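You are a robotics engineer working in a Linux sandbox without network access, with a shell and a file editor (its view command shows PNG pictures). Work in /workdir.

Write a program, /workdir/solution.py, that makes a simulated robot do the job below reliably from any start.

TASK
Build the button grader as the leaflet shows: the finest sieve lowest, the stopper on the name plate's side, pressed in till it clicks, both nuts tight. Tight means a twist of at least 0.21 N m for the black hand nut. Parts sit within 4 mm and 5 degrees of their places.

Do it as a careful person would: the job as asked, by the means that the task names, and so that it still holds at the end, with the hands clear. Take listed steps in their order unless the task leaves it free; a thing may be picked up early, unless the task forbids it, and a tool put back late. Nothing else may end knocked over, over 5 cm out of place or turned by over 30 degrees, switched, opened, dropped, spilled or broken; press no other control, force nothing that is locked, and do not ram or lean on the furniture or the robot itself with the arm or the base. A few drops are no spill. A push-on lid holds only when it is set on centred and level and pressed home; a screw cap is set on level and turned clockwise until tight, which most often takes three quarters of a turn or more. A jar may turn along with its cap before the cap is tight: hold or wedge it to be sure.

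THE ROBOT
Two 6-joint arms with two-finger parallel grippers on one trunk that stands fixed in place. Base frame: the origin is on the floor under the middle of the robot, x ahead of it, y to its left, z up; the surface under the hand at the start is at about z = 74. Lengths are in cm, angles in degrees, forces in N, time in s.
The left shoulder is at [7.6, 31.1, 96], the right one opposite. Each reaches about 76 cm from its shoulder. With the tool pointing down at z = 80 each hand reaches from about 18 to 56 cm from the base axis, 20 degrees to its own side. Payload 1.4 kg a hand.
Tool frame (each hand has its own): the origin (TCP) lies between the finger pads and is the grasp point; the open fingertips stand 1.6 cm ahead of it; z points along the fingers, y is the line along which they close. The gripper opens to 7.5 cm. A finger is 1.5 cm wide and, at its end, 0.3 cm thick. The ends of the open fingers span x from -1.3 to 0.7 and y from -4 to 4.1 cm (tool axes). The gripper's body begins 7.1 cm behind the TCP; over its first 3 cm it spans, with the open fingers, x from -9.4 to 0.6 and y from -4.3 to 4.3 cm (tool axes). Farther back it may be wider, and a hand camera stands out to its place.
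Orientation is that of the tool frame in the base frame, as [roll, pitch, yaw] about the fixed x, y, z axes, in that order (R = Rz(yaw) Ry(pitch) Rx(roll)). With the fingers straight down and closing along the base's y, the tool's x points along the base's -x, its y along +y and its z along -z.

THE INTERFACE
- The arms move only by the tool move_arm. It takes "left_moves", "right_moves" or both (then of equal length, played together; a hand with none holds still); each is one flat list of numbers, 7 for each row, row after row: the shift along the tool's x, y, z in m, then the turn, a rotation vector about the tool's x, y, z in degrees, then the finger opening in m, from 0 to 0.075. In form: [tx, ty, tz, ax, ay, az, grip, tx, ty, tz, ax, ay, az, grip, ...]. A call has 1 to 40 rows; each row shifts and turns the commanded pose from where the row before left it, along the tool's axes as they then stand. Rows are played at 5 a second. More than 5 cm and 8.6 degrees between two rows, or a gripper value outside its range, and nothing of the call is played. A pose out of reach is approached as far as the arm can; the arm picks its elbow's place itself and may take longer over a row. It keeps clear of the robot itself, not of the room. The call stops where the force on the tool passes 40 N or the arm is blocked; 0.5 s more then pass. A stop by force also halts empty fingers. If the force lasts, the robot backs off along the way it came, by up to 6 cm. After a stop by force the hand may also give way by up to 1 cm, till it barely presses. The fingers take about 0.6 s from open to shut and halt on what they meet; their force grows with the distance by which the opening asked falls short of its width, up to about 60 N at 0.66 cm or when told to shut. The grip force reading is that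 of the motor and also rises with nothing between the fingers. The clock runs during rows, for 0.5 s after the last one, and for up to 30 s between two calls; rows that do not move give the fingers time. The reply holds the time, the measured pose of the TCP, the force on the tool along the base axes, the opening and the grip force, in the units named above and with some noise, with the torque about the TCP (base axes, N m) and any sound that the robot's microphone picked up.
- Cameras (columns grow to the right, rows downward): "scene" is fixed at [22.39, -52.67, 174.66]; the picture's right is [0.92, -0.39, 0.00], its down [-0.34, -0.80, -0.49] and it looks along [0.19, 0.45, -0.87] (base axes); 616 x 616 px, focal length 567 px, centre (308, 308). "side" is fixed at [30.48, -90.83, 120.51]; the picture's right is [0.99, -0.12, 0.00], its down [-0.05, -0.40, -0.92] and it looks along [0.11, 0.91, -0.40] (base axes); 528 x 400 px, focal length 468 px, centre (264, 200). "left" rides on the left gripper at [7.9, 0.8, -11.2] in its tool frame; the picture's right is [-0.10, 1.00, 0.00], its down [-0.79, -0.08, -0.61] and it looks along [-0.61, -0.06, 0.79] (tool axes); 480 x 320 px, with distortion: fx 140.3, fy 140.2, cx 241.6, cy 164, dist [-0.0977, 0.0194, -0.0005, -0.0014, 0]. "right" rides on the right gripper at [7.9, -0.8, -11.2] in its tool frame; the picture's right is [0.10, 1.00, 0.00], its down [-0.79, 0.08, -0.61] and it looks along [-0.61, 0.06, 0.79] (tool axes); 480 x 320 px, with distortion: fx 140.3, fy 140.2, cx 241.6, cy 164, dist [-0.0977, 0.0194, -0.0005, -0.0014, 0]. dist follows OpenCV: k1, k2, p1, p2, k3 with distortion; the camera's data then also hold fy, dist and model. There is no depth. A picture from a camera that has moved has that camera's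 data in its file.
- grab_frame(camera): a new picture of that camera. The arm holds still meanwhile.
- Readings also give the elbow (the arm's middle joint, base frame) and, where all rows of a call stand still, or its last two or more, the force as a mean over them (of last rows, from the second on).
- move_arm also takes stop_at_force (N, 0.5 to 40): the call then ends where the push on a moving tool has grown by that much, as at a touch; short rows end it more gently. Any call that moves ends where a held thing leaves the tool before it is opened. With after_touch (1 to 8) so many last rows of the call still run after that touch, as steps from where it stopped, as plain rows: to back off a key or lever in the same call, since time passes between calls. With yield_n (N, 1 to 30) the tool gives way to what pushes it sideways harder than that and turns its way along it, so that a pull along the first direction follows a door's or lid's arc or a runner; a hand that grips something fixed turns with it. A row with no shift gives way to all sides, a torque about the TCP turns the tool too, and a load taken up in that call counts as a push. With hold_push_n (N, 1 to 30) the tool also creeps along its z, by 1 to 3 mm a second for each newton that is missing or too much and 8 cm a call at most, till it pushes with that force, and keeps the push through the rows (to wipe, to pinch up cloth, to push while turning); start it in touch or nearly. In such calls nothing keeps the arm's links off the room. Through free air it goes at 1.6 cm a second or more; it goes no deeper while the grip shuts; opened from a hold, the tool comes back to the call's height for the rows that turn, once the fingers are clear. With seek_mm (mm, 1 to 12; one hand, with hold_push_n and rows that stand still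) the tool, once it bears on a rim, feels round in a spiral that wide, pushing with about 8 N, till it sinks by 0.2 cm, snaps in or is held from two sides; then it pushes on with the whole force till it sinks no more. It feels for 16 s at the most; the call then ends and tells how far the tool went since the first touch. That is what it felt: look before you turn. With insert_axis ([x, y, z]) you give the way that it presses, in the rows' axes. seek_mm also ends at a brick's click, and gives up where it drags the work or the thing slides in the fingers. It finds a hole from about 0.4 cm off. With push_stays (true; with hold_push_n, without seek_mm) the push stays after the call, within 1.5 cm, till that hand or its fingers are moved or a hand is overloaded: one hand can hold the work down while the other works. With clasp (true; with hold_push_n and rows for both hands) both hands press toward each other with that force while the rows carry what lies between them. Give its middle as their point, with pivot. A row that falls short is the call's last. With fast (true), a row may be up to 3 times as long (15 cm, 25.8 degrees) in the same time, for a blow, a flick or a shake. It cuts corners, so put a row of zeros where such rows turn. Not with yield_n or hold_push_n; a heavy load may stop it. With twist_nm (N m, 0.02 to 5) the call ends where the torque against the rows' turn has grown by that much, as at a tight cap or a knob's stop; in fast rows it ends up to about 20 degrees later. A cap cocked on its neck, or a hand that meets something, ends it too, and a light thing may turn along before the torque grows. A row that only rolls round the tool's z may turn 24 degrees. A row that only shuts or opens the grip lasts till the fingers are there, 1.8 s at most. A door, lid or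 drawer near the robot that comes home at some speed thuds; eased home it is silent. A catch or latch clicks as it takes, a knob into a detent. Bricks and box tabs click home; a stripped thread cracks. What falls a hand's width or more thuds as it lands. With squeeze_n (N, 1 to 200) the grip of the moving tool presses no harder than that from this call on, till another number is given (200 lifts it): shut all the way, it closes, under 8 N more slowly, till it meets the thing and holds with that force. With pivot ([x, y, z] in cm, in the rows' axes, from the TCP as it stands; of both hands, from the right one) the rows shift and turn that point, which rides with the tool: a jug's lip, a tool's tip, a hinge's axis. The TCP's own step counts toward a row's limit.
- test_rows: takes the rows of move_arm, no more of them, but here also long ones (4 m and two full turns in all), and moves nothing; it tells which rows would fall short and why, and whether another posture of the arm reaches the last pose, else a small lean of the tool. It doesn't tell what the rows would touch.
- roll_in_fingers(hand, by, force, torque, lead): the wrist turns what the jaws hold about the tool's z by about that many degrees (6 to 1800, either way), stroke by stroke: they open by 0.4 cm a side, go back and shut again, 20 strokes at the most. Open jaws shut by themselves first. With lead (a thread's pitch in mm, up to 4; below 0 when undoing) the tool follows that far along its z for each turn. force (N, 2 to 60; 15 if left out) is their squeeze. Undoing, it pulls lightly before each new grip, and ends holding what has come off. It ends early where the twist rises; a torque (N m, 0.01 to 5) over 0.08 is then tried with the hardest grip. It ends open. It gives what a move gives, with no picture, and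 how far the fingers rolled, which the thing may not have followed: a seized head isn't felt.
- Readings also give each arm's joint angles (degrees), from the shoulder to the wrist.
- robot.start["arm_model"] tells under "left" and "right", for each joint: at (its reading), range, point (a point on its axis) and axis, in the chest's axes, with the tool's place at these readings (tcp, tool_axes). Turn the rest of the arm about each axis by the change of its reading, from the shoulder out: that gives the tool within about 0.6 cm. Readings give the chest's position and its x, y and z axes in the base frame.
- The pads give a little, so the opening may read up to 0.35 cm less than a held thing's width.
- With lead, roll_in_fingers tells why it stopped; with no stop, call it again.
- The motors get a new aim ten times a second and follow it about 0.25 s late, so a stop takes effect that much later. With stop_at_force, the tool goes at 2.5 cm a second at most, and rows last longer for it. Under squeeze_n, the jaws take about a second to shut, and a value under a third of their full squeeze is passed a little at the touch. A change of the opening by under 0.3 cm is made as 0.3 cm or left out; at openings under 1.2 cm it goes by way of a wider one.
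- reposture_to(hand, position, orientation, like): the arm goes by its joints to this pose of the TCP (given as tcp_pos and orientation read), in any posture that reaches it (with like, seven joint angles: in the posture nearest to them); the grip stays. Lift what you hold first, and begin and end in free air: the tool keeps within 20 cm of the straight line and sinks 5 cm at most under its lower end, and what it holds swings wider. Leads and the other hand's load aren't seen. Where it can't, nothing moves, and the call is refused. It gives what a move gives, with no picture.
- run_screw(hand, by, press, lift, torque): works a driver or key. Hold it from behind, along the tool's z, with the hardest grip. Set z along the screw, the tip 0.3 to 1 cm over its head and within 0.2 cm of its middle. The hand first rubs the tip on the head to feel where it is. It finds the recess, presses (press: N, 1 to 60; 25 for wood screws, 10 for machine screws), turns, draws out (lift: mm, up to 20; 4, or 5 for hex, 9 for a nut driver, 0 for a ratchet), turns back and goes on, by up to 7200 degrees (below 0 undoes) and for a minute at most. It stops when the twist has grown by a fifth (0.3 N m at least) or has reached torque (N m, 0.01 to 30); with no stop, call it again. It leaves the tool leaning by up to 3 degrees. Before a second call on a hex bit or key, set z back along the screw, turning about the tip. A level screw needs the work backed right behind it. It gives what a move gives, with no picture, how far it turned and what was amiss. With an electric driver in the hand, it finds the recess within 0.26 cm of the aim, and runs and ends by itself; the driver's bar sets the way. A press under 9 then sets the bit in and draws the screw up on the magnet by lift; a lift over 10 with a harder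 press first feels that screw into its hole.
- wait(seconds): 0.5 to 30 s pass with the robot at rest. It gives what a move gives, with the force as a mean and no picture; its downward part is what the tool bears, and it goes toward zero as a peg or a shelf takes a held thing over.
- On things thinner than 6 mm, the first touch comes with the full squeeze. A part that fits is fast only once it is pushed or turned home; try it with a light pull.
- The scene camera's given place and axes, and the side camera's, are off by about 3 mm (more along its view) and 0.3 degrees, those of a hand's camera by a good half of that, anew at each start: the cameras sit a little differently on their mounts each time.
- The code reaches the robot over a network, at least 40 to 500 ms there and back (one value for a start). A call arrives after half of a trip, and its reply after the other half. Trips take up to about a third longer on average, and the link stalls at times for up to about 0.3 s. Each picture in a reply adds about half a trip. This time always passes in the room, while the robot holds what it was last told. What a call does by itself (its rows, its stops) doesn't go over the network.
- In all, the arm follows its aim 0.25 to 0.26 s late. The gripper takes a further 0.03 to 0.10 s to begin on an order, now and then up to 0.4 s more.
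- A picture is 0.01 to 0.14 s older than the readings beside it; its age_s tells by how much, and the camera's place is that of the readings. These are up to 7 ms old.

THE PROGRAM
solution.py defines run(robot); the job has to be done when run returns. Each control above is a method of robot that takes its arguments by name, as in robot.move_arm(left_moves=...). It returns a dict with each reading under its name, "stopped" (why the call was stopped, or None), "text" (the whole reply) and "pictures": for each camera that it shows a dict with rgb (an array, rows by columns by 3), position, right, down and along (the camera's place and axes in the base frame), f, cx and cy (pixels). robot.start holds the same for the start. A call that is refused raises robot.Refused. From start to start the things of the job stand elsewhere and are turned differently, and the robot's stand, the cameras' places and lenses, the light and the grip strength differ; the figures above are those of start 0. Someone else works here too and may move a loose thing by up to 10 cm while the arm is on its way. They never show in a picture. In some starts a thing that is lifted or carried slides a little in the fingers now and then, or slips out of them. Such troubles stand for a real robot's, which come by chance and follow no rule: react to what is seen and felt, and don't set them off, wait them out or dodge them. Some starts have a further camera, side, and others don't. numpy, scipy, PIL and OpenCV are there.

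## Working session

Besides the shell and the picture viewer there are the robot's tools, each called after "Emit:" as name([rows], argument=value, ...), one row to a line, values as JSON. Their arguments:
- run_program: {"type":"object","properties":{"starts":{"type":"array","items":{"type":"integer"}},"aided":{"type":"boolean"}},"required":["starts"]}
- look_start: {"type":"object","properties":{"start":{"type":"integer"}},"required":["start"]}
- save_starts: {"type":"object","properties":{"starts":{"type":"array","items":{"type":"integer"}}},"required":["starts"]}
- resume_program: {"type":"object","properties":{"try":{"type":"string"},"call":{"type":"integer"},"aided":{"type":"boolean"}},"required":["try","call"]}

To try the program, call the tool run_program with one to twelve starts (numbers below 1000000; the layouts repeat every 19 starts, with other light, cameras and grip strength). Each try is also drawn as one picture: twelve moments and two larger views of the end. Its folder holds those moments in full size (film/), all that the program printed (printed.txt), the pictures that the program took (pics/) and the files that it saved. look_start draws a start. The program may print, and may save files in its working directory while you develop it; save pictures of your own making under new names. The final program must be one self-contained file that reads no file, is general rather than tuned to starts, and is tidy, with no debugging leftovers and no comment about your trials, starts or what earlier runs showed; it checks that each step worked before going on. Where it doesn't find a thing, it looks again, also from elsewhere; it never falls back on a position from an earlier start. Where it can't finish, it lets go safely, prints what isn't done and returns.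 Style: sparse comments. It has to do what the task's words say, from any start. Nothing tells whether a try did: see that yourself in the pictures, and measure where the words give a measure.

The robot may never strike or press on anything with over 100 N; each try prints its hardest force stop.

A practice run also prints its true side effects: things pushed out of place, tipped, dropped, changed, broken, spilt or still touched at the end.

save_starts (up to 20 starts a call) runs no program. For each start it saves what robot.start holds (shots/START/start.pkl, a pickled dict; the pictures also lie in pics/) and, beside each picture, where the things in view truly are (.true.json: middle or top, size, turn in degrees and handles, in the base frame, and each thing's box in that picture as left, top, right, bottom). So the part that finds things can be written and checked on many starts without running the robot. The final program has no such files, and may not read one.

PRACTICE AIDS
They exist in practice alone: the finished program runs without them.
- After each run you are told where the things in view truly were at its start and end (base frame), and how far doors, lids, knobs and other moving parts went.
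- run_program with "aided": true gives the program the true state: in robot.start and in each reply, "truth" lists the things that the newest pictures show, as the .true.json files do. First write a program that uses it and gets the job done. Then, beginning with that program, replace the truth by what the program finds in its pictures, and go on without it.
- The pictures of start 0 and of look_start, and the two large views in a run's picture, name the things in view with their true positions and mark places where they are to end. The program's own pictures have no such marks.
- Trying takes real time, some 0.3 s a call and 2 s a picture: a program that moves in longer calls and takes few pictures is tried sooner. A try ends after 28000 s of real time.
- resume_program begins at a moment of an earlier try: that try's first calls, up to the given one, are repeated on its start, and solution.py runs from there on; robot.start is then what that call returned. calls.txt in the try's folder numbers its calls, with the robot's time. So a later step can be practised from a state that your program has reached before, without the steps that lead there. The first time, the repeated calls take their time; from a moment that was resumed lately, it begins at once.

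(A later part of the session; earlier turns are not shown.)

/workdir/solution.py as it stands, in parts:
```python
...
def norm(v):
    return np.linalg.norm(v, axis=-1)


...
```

View /workdir/runs/053_start118/film.png

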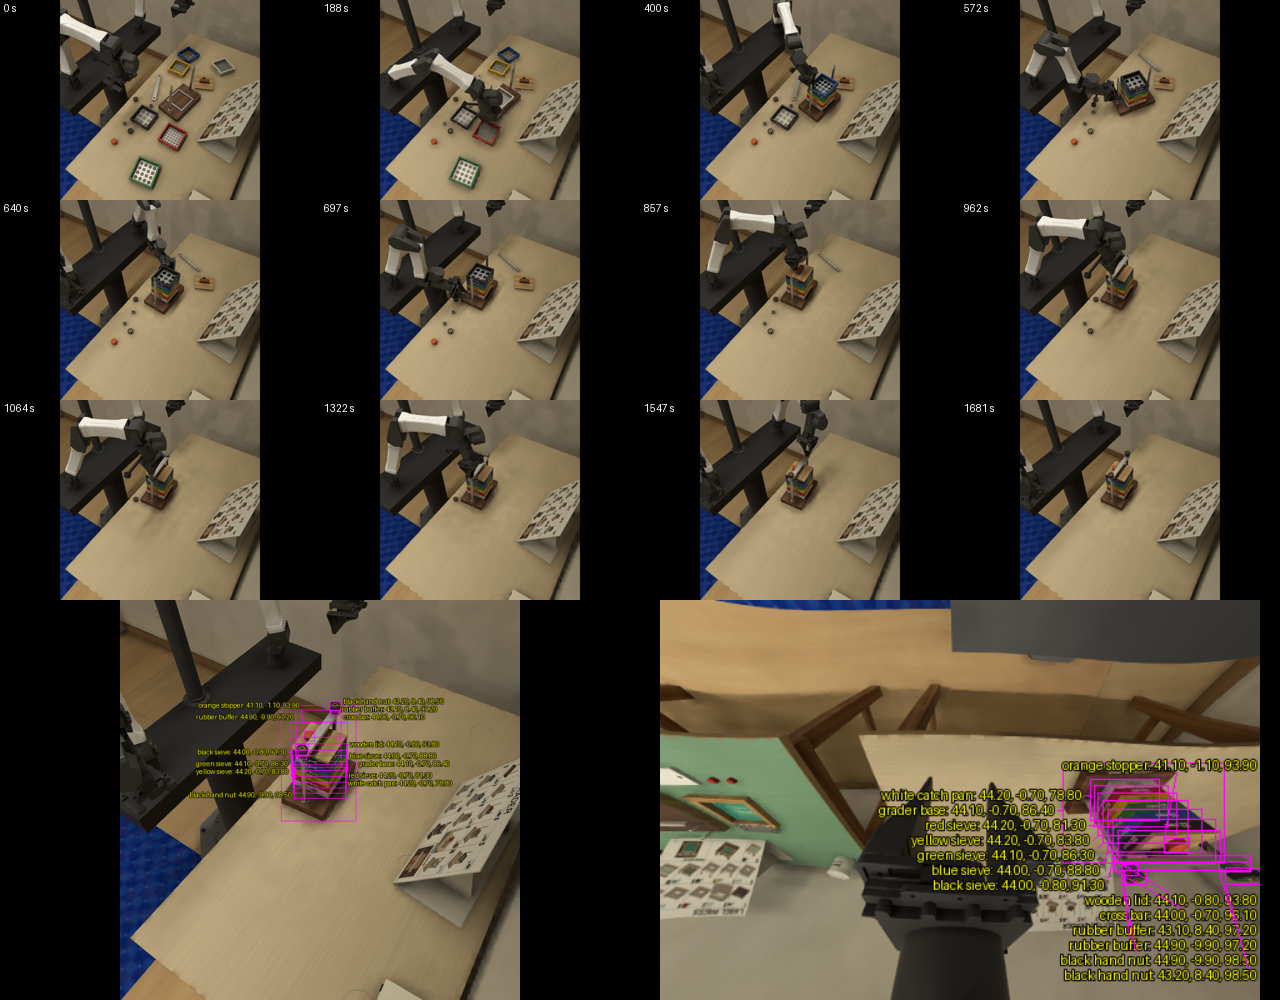

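```bash
cd /workdir && head -c 1500 runs/053_start118/calls.txt; echo; echo ...; tail -n 3 runs/053_start118/calls.txt | cut -c1-300; cat > my/chk.py <<'EOF'
import sys, numpy as np
Z=[78.8,81.3,83.8,86.3,88.8,91.3,93.8,96.1,97.2,97.2,93.9,98.5,98.5]
names='white red yellow green blue black lid bar buf buf stopper nut nut'.split()
for line in sys.stdin:
    if not line.strip(): continue
    n,rest=line.split(':')
    r=np.array([[float(x) for x in p.split()] for p in rest.split(';')])
    b=r[0];a=np.radians(b[3]);R=np.array([[np.cos(a),-np.sin(a)],[np.sin(a),np.cos(a)]])
    d=(r[1:,:2]-b[:2])@R
    for k in (8,9,11,12): d[k,0]-=9.2*np.sign(d[k,0])
    d[10,1]+=3
    off=np.linalg.norm(np.c_[d,r[1:,2]-Z],axis=1)
    per=[90]*6+[360,180]
    ang=[abs((r[1+k,3]-b[3]+p/2)%p-p/2) for k,p in enumerate(per)]
    print(n,'worst offset %.2f (%s)'%(off.max(),names[off.argmax()]),'worst turn %d'%max(ang),'max dz %.2f'%np.abs(r[1:,2]-Z).max())
EOF
python3 my/chk.py <<'EOF'
110: 42.3 4.7 86.4 -110;42.4 4.7 78.8 -20;42.4 4.8 81.3 -20;42.4 4.9 83.8 -110;42.3 4.9 86.3 160;42.2 5.0 88.8 -20;42.2 4.9 91.3 -110;42.2 4.9 93.8 -110;42.3 4.8 96.1 -110;45.4 13.4 97.2 0;39.1 -3.9 97.2 0;39.4 5.9 93.9 0;45.5 13.4 98.5 0;39.1 -3.9 98.5 0
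111: 44.8 1.2 86.4 -108;44.9 1.2 78.8 -108;44.9 1.2 81.3 -108;44.8 1.2 83.8 162;44.9 1.3 86.3 72;44.8 1.3 88.8 162;44.8 1.3 91.3 -108;44.8 1.3 93.8 -108;44.7 1.1 96.1 72;41.9 -7.6 97.2 0;47.6 9.9 97.2 0;41.9 2.3 93.9 0;42.0 -7.6 98.5 0;47.7 9.9 98.5 0
112: 42.0 3.9 86.4 77;42.1 3.9 78.8 167;42.2 3.9 81.3 -13;42.1 4.0 83.8 -103;42.1 4.0 86.3 -103;42.0 4.0 88.8 -103;42.0 4.0 91.3 -103;42.0 3.9 93.8 77;42.1 4.0 96.1 -102;44.0 12.9 97.2 0;39.9 -5.1 97.2 0;44.9 3.2 93.9 0;40.0 -5.1 98.5 0;44.1 12.9 98.5 0
113: 41.9 -2.4 86.4 -82;41.9 -2.4 78.8 -172;41.9 -2.3 81.3 8;41.9 -2.2 83.8 -82;42.0 -2.2 86.3 8;41.9 -2.3 88.8 99;41.9 -2.3 91.3 9;41.9 -2.3 93.8 -82;41.8 -2.3 96.1 -82;40.6 6.7 97.2 0;43.2 -11.5 97.2 0;39.0 -2.8 93.9 0;43.2 -11.5 98.5 0;40.5 6.7 98.5 0
114: 42.5 0.1 86.4 -87;42.4 0.1 78.8 3;42.4 0.2 81.3 -177;42.4 0.3 83.8 -177;42.4 0.2 86.3 -176;42.5 0.1 88.8 93;42.5 0.1 91.3 -87;42.4 0.1 93.8 -87;42.4 0.0 96.1 93;42.9 -9.1 97.2 0;41.9 9.2 97.2 0;39.4 -0.1 93.9 0;42.0 9.2 98.5 0;43.0 -9.1 98.5 0
115: 34.5 2.8 86.4 -154;34.5 2.9 78.8 -154;34.6 3.0 81.3 -154;34.6 3.0 83.8 117;34.6 2.9 86.3 -153;34.5 2.8 88.8 27;34.5 2.8 91.3 -64;34.4 2.9 93.8 -154;34.5 3.0 96.1 26;42.7 7.0 97.2 0;26.2 -1.2 97.2 0;33.1 5.5 93.9 0;42.7 6.9 98.5 0;26.2 -1.2 98.5 0
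116: 39.1 8.0 86.4 -156;39.1 8.1 78.8 -156;39.1 8.2 81.3 -66;39.1 8.2 83.8 24;39.1 8.2 86.3 -156;39.0 8.2 88.8 114;38.9 8.1 91.3 24;39.0 8.2 93.8 -156;39.1 8.1 96.1 -156;47.5 11.8 97.2 0;30.6 4.3 97.2 0;37.7 11.0 93.9 0;47.5 11.8 98.5 0;30.6 4.3 98.5 0
117: 41.5 5.7 86.4 -111;41.5 5.6 78.8 159;41.5 5.7 81.3 159;41.4 5.7 83.8 159;41.4 5.7 86.3 69;41.4 5.6 88.8 69;41.4 5.6 91.3 -21;41.4 5.6 93.8 -111;41.4 5.6 96.1 -111;44.7 14.3 97.2 0;38.1 -2.9 97.2 0;38.6 6.7 93.9 0;44.8 14.3 98.5 0;38.2 -2.9 98.5 0
118: 44.1 -0.7 86.4 -85;44.2 -0.7 78.8 -175;44.2 -0.7 81.3 -175;44.2 -0.7 83.8 -84;44.1 -0.7 86.3 96;44.0 -0.7 88.8 -85;44.0 -0.8 91.3 -85;44.1 -0.8 93.8 -85;44.0 -0.7 96.1 -85;43.1 8.4 97.2 0;44.9 -9.9 97.2 0;41.1 -1.1 93.9 0;44.9 -9.9 98.5 0;43.2 8.4 98.5 0
119: 42.1 9.7 86.4 -119;42.1 9.8 78.8 151;42.1 9.7 81.3 -29;42.1 9.6 83.8 151;42.2 9.6 86.3 -119;42.2 9.6 88.8 61;42.2 9.7 91.3 -29;42.2 9.7 93.8 -119;42.0 9.7 96.1 -119;46.6 17.7 97.2 0;37.6 1.6 97.2 0;39.6 11.1 93.9 0;46.5 17.7 98.5 0;37.6 1.6 98.5 0
120: 44.1 -0.5 86.4 95;44.1 -0.5 78.8 -175;44.2 -0.5 81.3 -85;44.2 -0.6 83.8 -175;44.2 -0.5 86.3 95;44.2 -0.4 88.8 -175;44.2 -0.3 91.3 -85;44.2 -0.4 93.8 95;44.1 -0.6 96.1 -85;44.9 -9.6 97.2 0;43.3 8.7 97.2 0;47.2 -0.2 93.9 0;44.9 -9.6 98.5 0;43.3 8.7 98.5 0
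121: 41.6 -0.9 86.4 -104;41.7 -0.9 78.8 166;41.6 -0.9 81.3 -14;41.6 -0.9 83.8 166;41.6 -0.9 86.3 166;41.6 -1.0 88.8 -104;41.6 -1.0 91.3 -105;41.6 -1.1 93.8 -105;41.5 -0.9 96.1 -104;39.3 -9.8 97.2 0;43.8 7.9 97.2 0;38.7 -0.3 93.9 0;43.8 8.0 98.5 0;39.3 -9.8 98.5 0
EOF
cp solution.py my/final_053.py; grep -ih "crack\|thud\|click" runs/053_*/calls.txt | sed 's/.*\(crack\|thud\|click\).*/\1/' | sort | uniq -c
```

```text
1 0.1 s grab_frame
2 4.6 s move_arm
3 7.2 s move_arm
4 8.2 s move_arm
5 8.4 s grab_frame
6 12.2 s move_arm
7 12.3 s grab_frame
8 15.6 s move_arm
9 15.7 s grab_frame
10 20.4 s move_arm
11 20.5 s grab_frame
12 25.7 s move_arm
13 25.8 s grab_frame
14 29.6 s move_arm
15 29.8 s grab_frame
16 32.3 s move_arm
17 33.3 s move_arm
18 33.5 s grab_frame
19 37.4 s move_arm
20 37.5 s grab_frame
21 40.9 s move_arm
22 41.0 s grab_frame
23 45.7 s move_arm
24 45.8 s grab_frame
25 50.8 s move_arm
26 50.9 s grab_frame
27 54.8 s move_arm
28 54.9 s grab_frame
29 57.4 s move_arm
30 57.5 s grab_frame
31 75.1 s move_arm
32 75.3 s grab_frame
33 77.4 s move_arm
34 77.5 s grab_frame
35 79.4 s move_arm
36 80.8 s move_arm
37 81.7 s move_arm
38 81.8 s grab_frame
39 83.8 s move_arm
40 84.0 s grab_frame
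41 93.9 s move_arm
42 95.9 s move_arm
43 96.1 s grab_frame
44 96.2 s grab_frame
45 97.9 s move_arm
46 99.0 s move_arm
47 100.0 s move_arm
48 101.1 s move_arm
49 102.1 s move_arm
50 102.2 s grab_frame
51 102.4 s grab_frame
52 104.9 s move_arm
53 110.0 s move_arm
54 110.1 s grab_frame
55 110.3 s grab_frame
56 116.8 s move_arm
57 116.9 s grab_frame
58 117.1 s grab_frame
59 119.2 s move_arm
60 120.2 s move_arm
61 121.3 s move_arm
62 122.3 s move_arm
63 123.4 s move_arm
64 124.5 s move_arm
65 124.6 s grab_frame
66 124.8 s grab_frame
67 127.4 s move_arm
68 132.7 s move_arm
69 132.8 s grab_frame
70 133.0 s grab_frame
71 135.1 s move_arm
72 136.7 s move_arm
73 136.8 s grab_frame
74 137.0 s grab_frame
75 144.5 s move_
...
808 1672.5 s grab_frame
809 1672.7 s grab_frame
810 1680.5 s move_arm
110 worst offset 0.32 (blue) worst turn 0 max dz 0.00
111 worst offset 0.18 (stopper) worst turn 0 max dz 0.00
112 worst offset 0.20 (red) worst turn 1 max dz 0.00
113 worst offset 0.22 (green) worst turn 1 max dz 0.00
114 worst offset 0.22 (yellow) worst turn 1 max dz 0.00
115 worst offset 0.22 (red) worst turn 1 max dz 0.00
116 worst offset 0.32 (stopper) worst turn 0 max dz 0.00
117 worst offset 0.14 (blue) worst turn 0 max dz 0.00
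118 worst offset 0.21 (buf) worst turn 1 max dz 0.00
119 worst offset 0.14 (green) worst turn 0 max dz 0.00
120 worst offset 0.22 (black) worst turn 0 max dz 0.00
121 worst offset 0.20 (lid) worst turn 1 max dz 0.00
```

```bash
cd /workdir && cat src/f_arm.py src/g_world.py
```

```text
# ---------------------------------------------------------------- an arm with soft, sticking joints

STICKING = np.array([0.42, 0.65, 0.5, 0.38, 0.35, 0.36])
JITTER = np.array([0.1, 0.18, 0.24, 0.2, 0.14, 0.12])
JOINT_SETS = np.array(list(itertools.product((0, 1), repeat=6)))
STIFFNESS = np.radians([80, 80, 80, 10, 10, 10])
BACKLASH = 0.18
WEIGHTS = dict(dict.fromkeys(TRAYS, 1.2), lid=1.0, bar=1.2)
WOBBLE = np.array([0.08] * 3 + [0.15] * 3)
STRIDE = np.array([2.6, 2.6, 2.2, 6.5, 5.0, 5.0])
ARM_BALLS = [(1, (0, 0, 20), 4.5), (2, (0, 0, 0), 5.0), (2, (3, 0, 3), 4.7)] + [(2, (x, 0, 6), 4.2) for x in range(6, 23, 3)] \
    + [(2, (24.5, 0, 6), 4.8), (3, (3.7, 0, 0), 4.2), (3, (4, 0, 3.5), 4.2), (3, (7.4, 0, 3.5), 4.2), (3, (7.2, 0, 7.3), 3.6),
       (4, (0, 0, 0), 4.2)]


@functools.lru_cache(None)
def tool_balls(width):
    """Balls (x, y, z, radius) that fill the gripper and its camera."""
    balls = [(-4.4, 0, z, 3.4) for z in (-12, -15)] + [(0.5, 0, -12.5, 1.6), (3, 0, -13, 1.5), (5.5, 0, -13, 1.5)]
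    balls += [(8.5, y, -12, 1.7) for y in (-0.8, 0.8)]
    balls += [(x, y, -8.5, 1.5) for x in (-8.1, -5.6, -3.2, -0.7) for y in (-2.9, -1, 1, 2.9)]
    for z, r in ((1.35, 0.25), (0.3, 0.35), (-1, 0.5), (-2.4, 0.7), (-4, 0.95), (-5.8, 1.15)):
        far = max(-1.3 - 1.2 * (1.6 - z), -9.4) + r
        balls += [(x, s * (width / 2 + r), z, r) for x in np.linspace(far, 0.7 - r, 2 + int(-far / 2)) for s in (1, -1)]
    return np.array(balls)


def read_pose(reply, name):
    return pose(reply[name + "_tcp_pos"], Rotation.from_euler("xyz", reply[name + "_orientation"], degrees=True).as_matrix())


class Arm:
    def __init__(self, name, belief, start):
        self.name, self.belief, self.side = name, belief, 1 if name == "left" else -1
        self.origin = pose(np.round(start["chest position"]) + (6, 30 * self.side, 0))
        self.shoulder = Body(self.origin @ twist(np.array([0, 0, 0, 0, -0.8, 0])))
        self.linkage = Linkage(self.shoulder)
        self.hand = Body(parent=self.linkage)
        self.command = read_pose(start, name)
        self.camera = Body(inv(self.command) @ camera_pose(start["pictures"][name]), self.hand)
        belief.reset(self.shoulder, (1.2, 0.4, 0.3, 0.3, 0.6, 0.3))
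        belief.reset(self.linkage, (0.4, 0.5, 0.7, 3, 2, 3, 0, 0.03, 0.03, 0.2, 0.4, 0))
        belief.reset(self.hand, WOBBLE)
        belief.reset(self.camera, [0.17] * 3 + [0.2] * 3)
        self.linkage.set(joint_angles(inv(self.origin) @ self.command))
        self.pushing, self.grip, self.last_grip, self.held, self.failed = np.zeros(6), 7.5, 7.5, None, []
        self.adrift, self.trail = False, np.zeros((0, 6))
        self.forget()
        self.read(start)

    def read(self, reply, route=()):
        """Takes in a reply; the first joint's link trails its motor by a backlash."""
        before = self.linkage.q
        q = joint_angles(inv(self.origin) @ read_pose(reply, self.name))
        turn = before[0]
        if len(route):
            turn = route[-1][0]
        q[0] = np.clip(turn, q[0] - BACKLASH, q[0] + BACKLASH)
        keep = np.exp(-norm(q - before) / 25 - 0.1 * (len(route) > 0))
        self.hand.T = twist(keep * untwist(self.hand.T))
        self.belief.loosen(self.hand, WOBBLE * np.sqrt(1 - keep ** 2), keep)
        self.linkage.set(q)
        self.width, self.torque = reply[self.name + "_gripper_width"], np.array(reply[self.name + "_torque"])
        self.hand.shape = gripper_shape(round(self.width, 1))

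    @property
    def place(self):
        return coordinates(self.hand.W)

    @property
    def lag(self):
        """How far the joints stand behind their command."""
        return joint_angles(inv(self.origin) @ self.command) - self.linkage.q

    def rough_angles(self, T):
        return joint_angles(inv(self.shoulder.W) @ T @ inv(self.hand.T))

    def angles(self, T):
        """The joint readings at which the tool is truly at T."""
        return self.linkage.read_angles(self.rough_angles(T))

    def jacobian(self, point):
        """Shift of a point that rides on the tool, and turn, for a degree of each joint."""
        motion = self.linkage.motion()[:, :6]
        return np.vstack([motion[:3] + np.cross(motion[3:].T, point).T, np.degrees(motion[3:])])

    def lead_for(self, q, force):
        """By how much the command must lead each joint for the tool to bear its load and push with this force."""
        frames = link_frames(q)
        axes = np.stack([frame[..., :3, axis] for frame, axis in zip(frames, AXES)], -2)
        points = np.stack([frame[..., :3, 3] for frame in frames[:6]], -2)
        moments = np.cross(frames[6][..., None, :3, 3] - points, force)
        if self.held:
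            moments += np.cross((frames[6] @ self.held.T)[..., None, :3, 3] - points, WEIGHTS.get(self.held.kind, 0.15) * UP)
        return (axes * moments).sum(-1) / 100 / STIFFNESS

    def give(self, q, push):
        """How far the command must lie beyond the tool for a push downward."""
        return norm((link_frames(q + self.lead_for(q, -push * UP))[-1] - link_frames(q)[-1])[..., :3, 3])

    def trim(self, T, weights):
        """Joint angles that come near T by moving only the joints that gain more than they jitter, and the error now."""
        J = self.jacobian((self.held or self.hand).W[:3, 3]) * np.array(weights)[:, None]
        error = J @ (self.angles(T) - self.linkage.q)
        some = J * JOINT_SETS[:, None]
        steps = np.linalg.solve(some.transpose(0, 2, 1) @ some + 5e-4 * np.eye(6), (error @ some)[..., None])[..., 0]
        cost = norm(steps @ J.T - error) ** 2 + 5e-4 * norm(steps) ** 2 + JOINT_SETS @ (norm(J.T) * JITTER) ** 2
        return self.linkage.q + steps[cost.argmin()], norm(error)

    def frames(self, q):
        return [self.shoulder.W @ frame for frame in link_frames(self.linkage.true_angles(q))]

    def limbs(self, q):
        return [Body(frame, shape=shape) for frame, shape in zip(self.frames(q)[1:], LIMBS)]

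    def balls(self, q, width, load=None):
        frames, tool = self.frames(q), tool_balls(round(width, 1))
        if load is not None:
            tool = np.vstack([tool, np.c_[load, np.zeros(len(load))]])
        links = np.stack([frames[k][..., :3, :] @ np.r_[centre, 1] for k, centre, _ in ARM_BALLS], -2)
        hand = np.einsum("...ij,nj->...ni", frames[-1][..., :3, :3], tool[:, :3]) + frames[-1][..., None, :3, 3]
        return np.concatenate([links, hand], -2), np.r_[[ball[2] for ball in ARM_BALLS], tool[:, 3]]

    def route(self, places, pace=1.0):
        """Joint angles, row by row, along straight legs through the places."""
        here, route = self.place, []
        for there in places:
            count = int(1.3 * norm((there - here) / STRIDE) / pace) + 1
            s = np.arange(1, count + 1) / count
            s -= 0.1 * np.sin(2 * np.pi * s) * (count > 3)
            route += list(self.angles(tool_poses(here + s[:, None] * (there - here))))
            here = there
        return route

    def rows(self, route, force):
        """Rows (in cm) whose command leads each joint by as much as it sticks; a joint that is to stay is not led."""
        rows = [[0] * 6 + [self.grip]] * 2 * (self.grip != self.last_grip)
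        last, command, self.pushing, self.last_grip = self.linkage.q, self.command, np.zeros(6), self.grip
        for q in route:
            self.pushing = np.clip(self.pushing + (q - last) / 0.12, -1, 1)
            self.force += unit(force - self.force) * min(norm(force - self.force), 3.0)
            aim = q + self.lead[:, 0] + self.pushing * self.lead[:, 1] + self.lead_for(q, self.force)
            target, last = self.origin @ link_frames(np.clip(aim, LOWEST - 1.5, HIGHEST + 1.5))[-1], q
            step = untwist(inv(command) @ target)
            for left in range(int(max(norm(step[:3]) / 4.5, norm(step[3:]) / 8)) + 1, 0, -1):
                step = untwist(inv(command) @ target) / left
                rows.append([*step, self.grip])
                command = command @ twist(step)
        return rows + [[0] * 6 + [self.grip]]

    def forget(self):
        """The lead that each joint needs has a steady part and one against the way it moves."""
        self.lead, self.lead_cov, self.force = np.c_[np.zeros(6), STICKING], np.zeros((6, 2, 2)), np.zeros(3)
        self.unsettle(3, 0.7)

    def unsettle(self, steady, sticking=0.0):
        self.lead_cov += np.diag([steady, sticking]) ** 2 * JITTER[:, None, None] ** 2

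    def learn(self, before):
        """After a move through free air: a Kalman step on the leads."""
        moved = self.linkage.q - before
        self.unsettle(min(0.3 + 0.05 * norm(moved), 2.5), min(0.08 + 0.01 * norm(moved), 0.5))
        way = np.where(np.abs(self.pushing) > 0.95, self.pushing * (moved * self.pushing > -0.05),
                       np.sign(moved) * (np.abs(moved) > 0.25) * (norm(moved) < 3))
        shown = np.c_[np.abs(way), way]
        link = np.einsum("jab,jb->ja", self.lead_cov, shown)
        gain = link / ((link * shown).sum(1) + JITTER ** 2)[:, None]
        surprise = self.lag - self.lead_for(self.linkage.q, self.force) - (self.lead * shown).sum(1)
        self.lead += gain * np.clip(surprise, -1.5, 1.5)[:, None]
        self.lead_cov -= gain[:, :, None] * link[:, None]
        self.lead = np.c_[np.clip(self.lead[:, 0], -2.5, 2.5), np.clip(self.lead[:, 1], 0.5 * STICKING, 1.7 * STICKING)]


# ---------------------------------------------------------------- the room as the robot knows it

FLAT = np.array([1, 1, 0.02, 0.1, 0.1, 3])
FREE = np.array([1, 1, 1, 4, 4, 4])
WIDE, NARROW = (20, 12, 7, 4, 2.5), (8, 4, 2.5)
MISTAKES = dict(bar=(pose((2.5, 0, 0)), pose((-2.5, 0, 0))), lid=(flat(0, 0, 0, 90), flat(0, 0, 0, -90)))
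Fit = collections.namedtuple("Fit", "score merit thing")
MAP_X, MAP_Y = np.arange(0.0, 100), np.arange(-70.0, 90)
# The shelf that carries the arms.
SHELF_EDGE, SHELF_TOP = 16.0, 85.6
SHELF = Body(shape=Shape(hulls=[slab((0, SHELF_EDGE), (-43, 43), (79.6, SHELF_TOP))]))


class World:
    def __init__(self, robot):
        self.robot, self.belief, self.things, self.views = robot, Belief(), [], []
        self.arms = {name: Arm(name, self.belief, robot.start) for name in HANDS}
        self.cameras = {name: arm.camera for name, arm in self.arms.items()}
        for name, picture in robot.start["pictures"].items():
            if name not in self.cameras:
                self.cameras[name] = Body(camera_pose(picture))
                self.belief.reset(self.cameras[name], (0.4, 0.4, 0.7, 0.35, 0.35, 0.35))
        self.table = self.tall = self.support = None
        self.lost, self.latched = {}, False

    @property
    def scene(self):
        return self.things + [SHELF] + [body for arm in self.arms.values() for body in (arm.hand, *arm.limbs(arm.linkage.q))]

    @property
    def standing(self):
        return [thing for thing in self.things if thing.chain()[-1].kind]

    def all(self, kind):
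        return [thing for thing in self.things if thing.kind == kind]

    def other(self, arm):
        return self.arms["left" if arm.name == "right" else "right"]

    def hang(self, thing, parent, W, sigma):
        thing.parent, thing.T = parent, W if parent is None else inv(parent.W) @ W
        self.belief.reset(thing, sigma)

    def listen(self, reply):
        """Notes the sounds of the stopper going in and coming loose."""
        for sound in re.findall(r"\b(snap|click|pop)", reply["text"].partition("heard")[2]):
            self.latched = sound != "pop"
        return reply

    def look(self, *names):
        """Takes pictures and fits all known things to them; returns the views and each thing's support."""
        views = [View(self.listen(self.robot.grab_frame(camera=name))["pictures"][name], self.cameras[name]) for name in names]
        self.support = {}
        if self.things:
            doubt = max(self.belief.doubt(view.camera, self.things[0])[3:].max() for view in views)
            self.support = self.belief.fit(views, self.things, self.scene, WIDE if doubt > 1.2 else NARROW)
        for name, view in zip(names, views):
            view.measure_light(self.scene)
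            self.views.append((name, view, view.camera.W, {arm: (arm.linkage.q, arm.hand.shape) for arm in self.arms.values()}))
        del self.views[:-20]
        return views, self.support

    def recall(self, count):
        """The last views with the arms as they then stood; those of the survey are placed anew."""
        recalled = []
        for name, view, W, postures in self.views[-count:]:
            hands = {arm.name: Body(arm.frames(q)[-1], shape=shape) for arm, (q, shape) in postures.items()}
            if self.table is None:
                W = hands[name].W @ self.cameras[name].T if name in hands else self.cameras[name].W
            view = copy.copy(view)
            limbs = [limb for arm, (q, _) in postures.items() for limb in arm.limbs(q)]
            view.camera, view.robot = Body(W), [*hands.values(), *limbs, SHELF]
            recalled.append(view)
        return recalled

    def judge(self, kind, W, views, still, free=False):
        """The best fit that begins at W or at a place easily mistaken for it."""
        fits = [fit_alone(Body(W, kind=kind), views, still, free)]
        if fits[0].score > 0.5:
            fits += [fit_alone(Body(fits[0].thing.W @ T, kind=kind), views, still, free) for T in MISTAKES.get(kind, ())]
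        return max(fits, key=lambda fit: fit.merit + 0.1 * (fit is fits[0]))

    def has_rival(self, thing):
        """Whether the last view shows the thing better at another place."""
        views, still = self.recall(1), [other for other in self.standing if other is not thing]
        own = self.judge(thing.kind, thing.W, views, still)
        off = inv(own.thing.W) @ thing.W
        if norm(off[:3, 3]) > 0.8 or thing.kind == "lid" and abs(yaw_of(off)) > 45:
            return True
        rivals = [self.judge(thing.kind, W, views, still) for _, W in candidates(views, thing.kind, still, 2)
                  if norm((W - thing.W)[:3, 3]) < 14]
        return any(rival.score > max(own.score + 0.1, 1) and norm((rival.thing.W - own.thing.W)[:3, 3]) > 0.6 for rival in rivals)

    def turn_round(self, thing, views):
        """Settles which way round the name plate or the lid's hole is."""
        turned = Body(thing.W @ flat(0, 0, 0, 180), kind=thing.kind)
        still = [other for other in self.standing if other is not thing]
        if sum(view.prefers(still + [turned], still + [thing], thing)[0] for view in views) > 0:
            self.hang(thing, None, turned.W, 0.2 * freedom(thing))

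    def flat_fits(self, kind, views):
        fits, still = [], self.standing
        for first, W in candidates(views, kind, still, 3):
            if all(norm((W - fit.thing.W)[:3, 3]) > 2 or fit.score < 1 for fit in fits):
                fits.append(self.judge(kind, W, sharpest(views, W, first), still))
                if len(fits) == 10 or sum(fit.score > 1.5 for fit in fits) == KIT[kind] - len(self.all(kind)):
                    break
        return fits

    def free_fit(self, kind, views, lost, more):
        """The best fit for a thing that was lost, and may have come to rest there or on other things near by."""
        still, places, random = self.standing, [lost] + more, np.random.default_rng(len(views))
        if SHAPES[kind].radius > 3:
            places += tumbled(sharpest(views, flat(*lost[:2, 3], TABLE)), kind, still, self.table, lost[:3, 3])
        fits = [self.judge(kind, W, sharpest(views, W), still, True) for W in places]
        for k in range(24 * (SHAPES[kind].radius > 3)):
            W = sorted(fits, key=lambda fit: -fit.merit)[k % 3].thing.W @ twist(random.normal(0, FREE * (1.3, 1.3, 1, 2, 2, 1)))
            fits.append(fit_alone(Body(W, kind=kind), sharpest(views, W), still, True))
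        W = max(fits, key=lambda fit: fit.merit).thing.W
        return self.judge(kind, flat(*W[:2, 3], TABLE, yaw_of(W)) if on_table(W) else W, sharpest(views, W), still, not on_table(W))

    def weed(self, count):
        """Drops the things that the last views do not bear out."""
        views = self.recall(count)
        for thing in list(self.things):
            others = [other for other in self.things if other is not thing]
            if fit_alone(Body(thing.W, kind=thing.kind), sharpest(views, thing.W), others, False).score < 0.6:
                self.things = others

    def search(self, kinds, count, least=1.0):
        """Looks in the last views for the missing things of these kinds."""
        views = self.recall(count)
        for kind in (kind for kind in kinds if len(self.all(kind)) < KIT[kind]):
            fits = sorted(self.flat_fits(kind, views), key=lambda fit: -fit.merit)
            if kind in self.lost and not (fits and fits[0].score > 1.5):
                large = SHAPES[kind].radius > 3
                free = self.free_fit(kind, views, self.lost[kind], [fit.thing.W for fit in fits[:2] if large])
                fits = [free] if large else fits + [free]
            for score, _, thing in fits:
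                twins = self.all(kind)
                if score > least and len(twins) < KIT[kind] and all(norm((thing.W - twin.W)[:3, 3]) > 2 for twin in twins):
                    self.things.append(thing)
                    self.belief.reset(thing, 0.7 * freedom(thing))
                    if kind in ("base", "lid"):
                        self.turn_round(thing, views)

    def map_table(self):
        """Where the bare table is, and how far each spot is from tall things behind the work."""
        P = grid(MAP_X, MAP_Y, TABLE)
        yes, no = np.zeros((2,) + P.shape[:2])
        for view in self.recall(len(self.views)):
            tone, shown = view.sample(P)
            weight = shown * view.bare_table(P, self.things) / norm(P - view.camera.W[:3, 3]) ** 2
            like = likeness(tone * (0.7, 1, 1), PAINT["table"]) > 0.25
            yes, no = yes + weight * like, no + weight * ~like
        table = yes > 0.6 * no
        for thing in self.things:
            table |= (np.abs(apply(inv(thing.W), P)[..., :2]) < thing.shape.high[:2] + 0.5).all(-1)
        foreign = cv2.morphologyEx(np.uint8(~table), cv2.MORPH_OPEN, np.ones((6, 6)))
        self.table = cv2.distanceTransform(1 - foreign, cv2.DIST_L2, 5) - 1
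        self.tall = cv2.distanceTransform(1 - foreign * (P[..., 0] > 50), cv2.DIST_L2, 5) - 0.5


def on_table(W):
    return W[2, 3] < TABLE + 0.6 and lean_of(W) < 3


def freedom(thing):
    return (FLAT if on_table(thing.W) else FREE) * (1, 1, 1, 1, 1, 1.5 * (thing.shape.radius > 3))


def fit_alone(thing, views, still, free):
    """Fits a proposed thing, flat or free to lean; its score is over 1 where edges and colours both agree."""
    own, scene, edges = Belief(), still + [thing], np.zeros(2)
    own.reset(thing, 2 * (FREE if free else FLAT) * (1, 1, 1, 1, 1, 1.5 * (thing.shape.radius > 3)))
    for k, some in enumerate([views] if free else [[view] for view in views]):
        own.loosen(thing, 0.15 * FLAT)
        edges += own.fit(some, [thing], scene, (4, 2.5) if k else (10, 6, 4, 2.5))[thing]
    colours = sum(view.prefers(scene, still, thing) for view in views)
    scores = edges[1] / (edges[0] + 8) / 0.45, colours[0] / (colours[1] + 10) / 0.2
    return Fit(min(scores), 2 * scores[0] + min(scores[1], 2), thing)


def sharpest(views, W, first=None):
    return sorted(views, key=lambda view: blur(view, W) * (view is not first))[:4]


def blur(view, W):
    """Centimetres to a pixel at a place; huge where the view does not hold it."""
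    Q = apply(inv(view.camera.W), W[:3, 3])
    return norm(Q) / view.focal[0] if Q[2] > 2 and view.inside(view.lens(Q)) else 1e3


def lookup(chart, P):
    i, j = (np.clip(np.round(P[..., k] - axis[0]).astype(int), 0, len(axis) - 1) for k, axis in enumerate((MAP_X, MAP_Y)))
    return chart[i, j]
```

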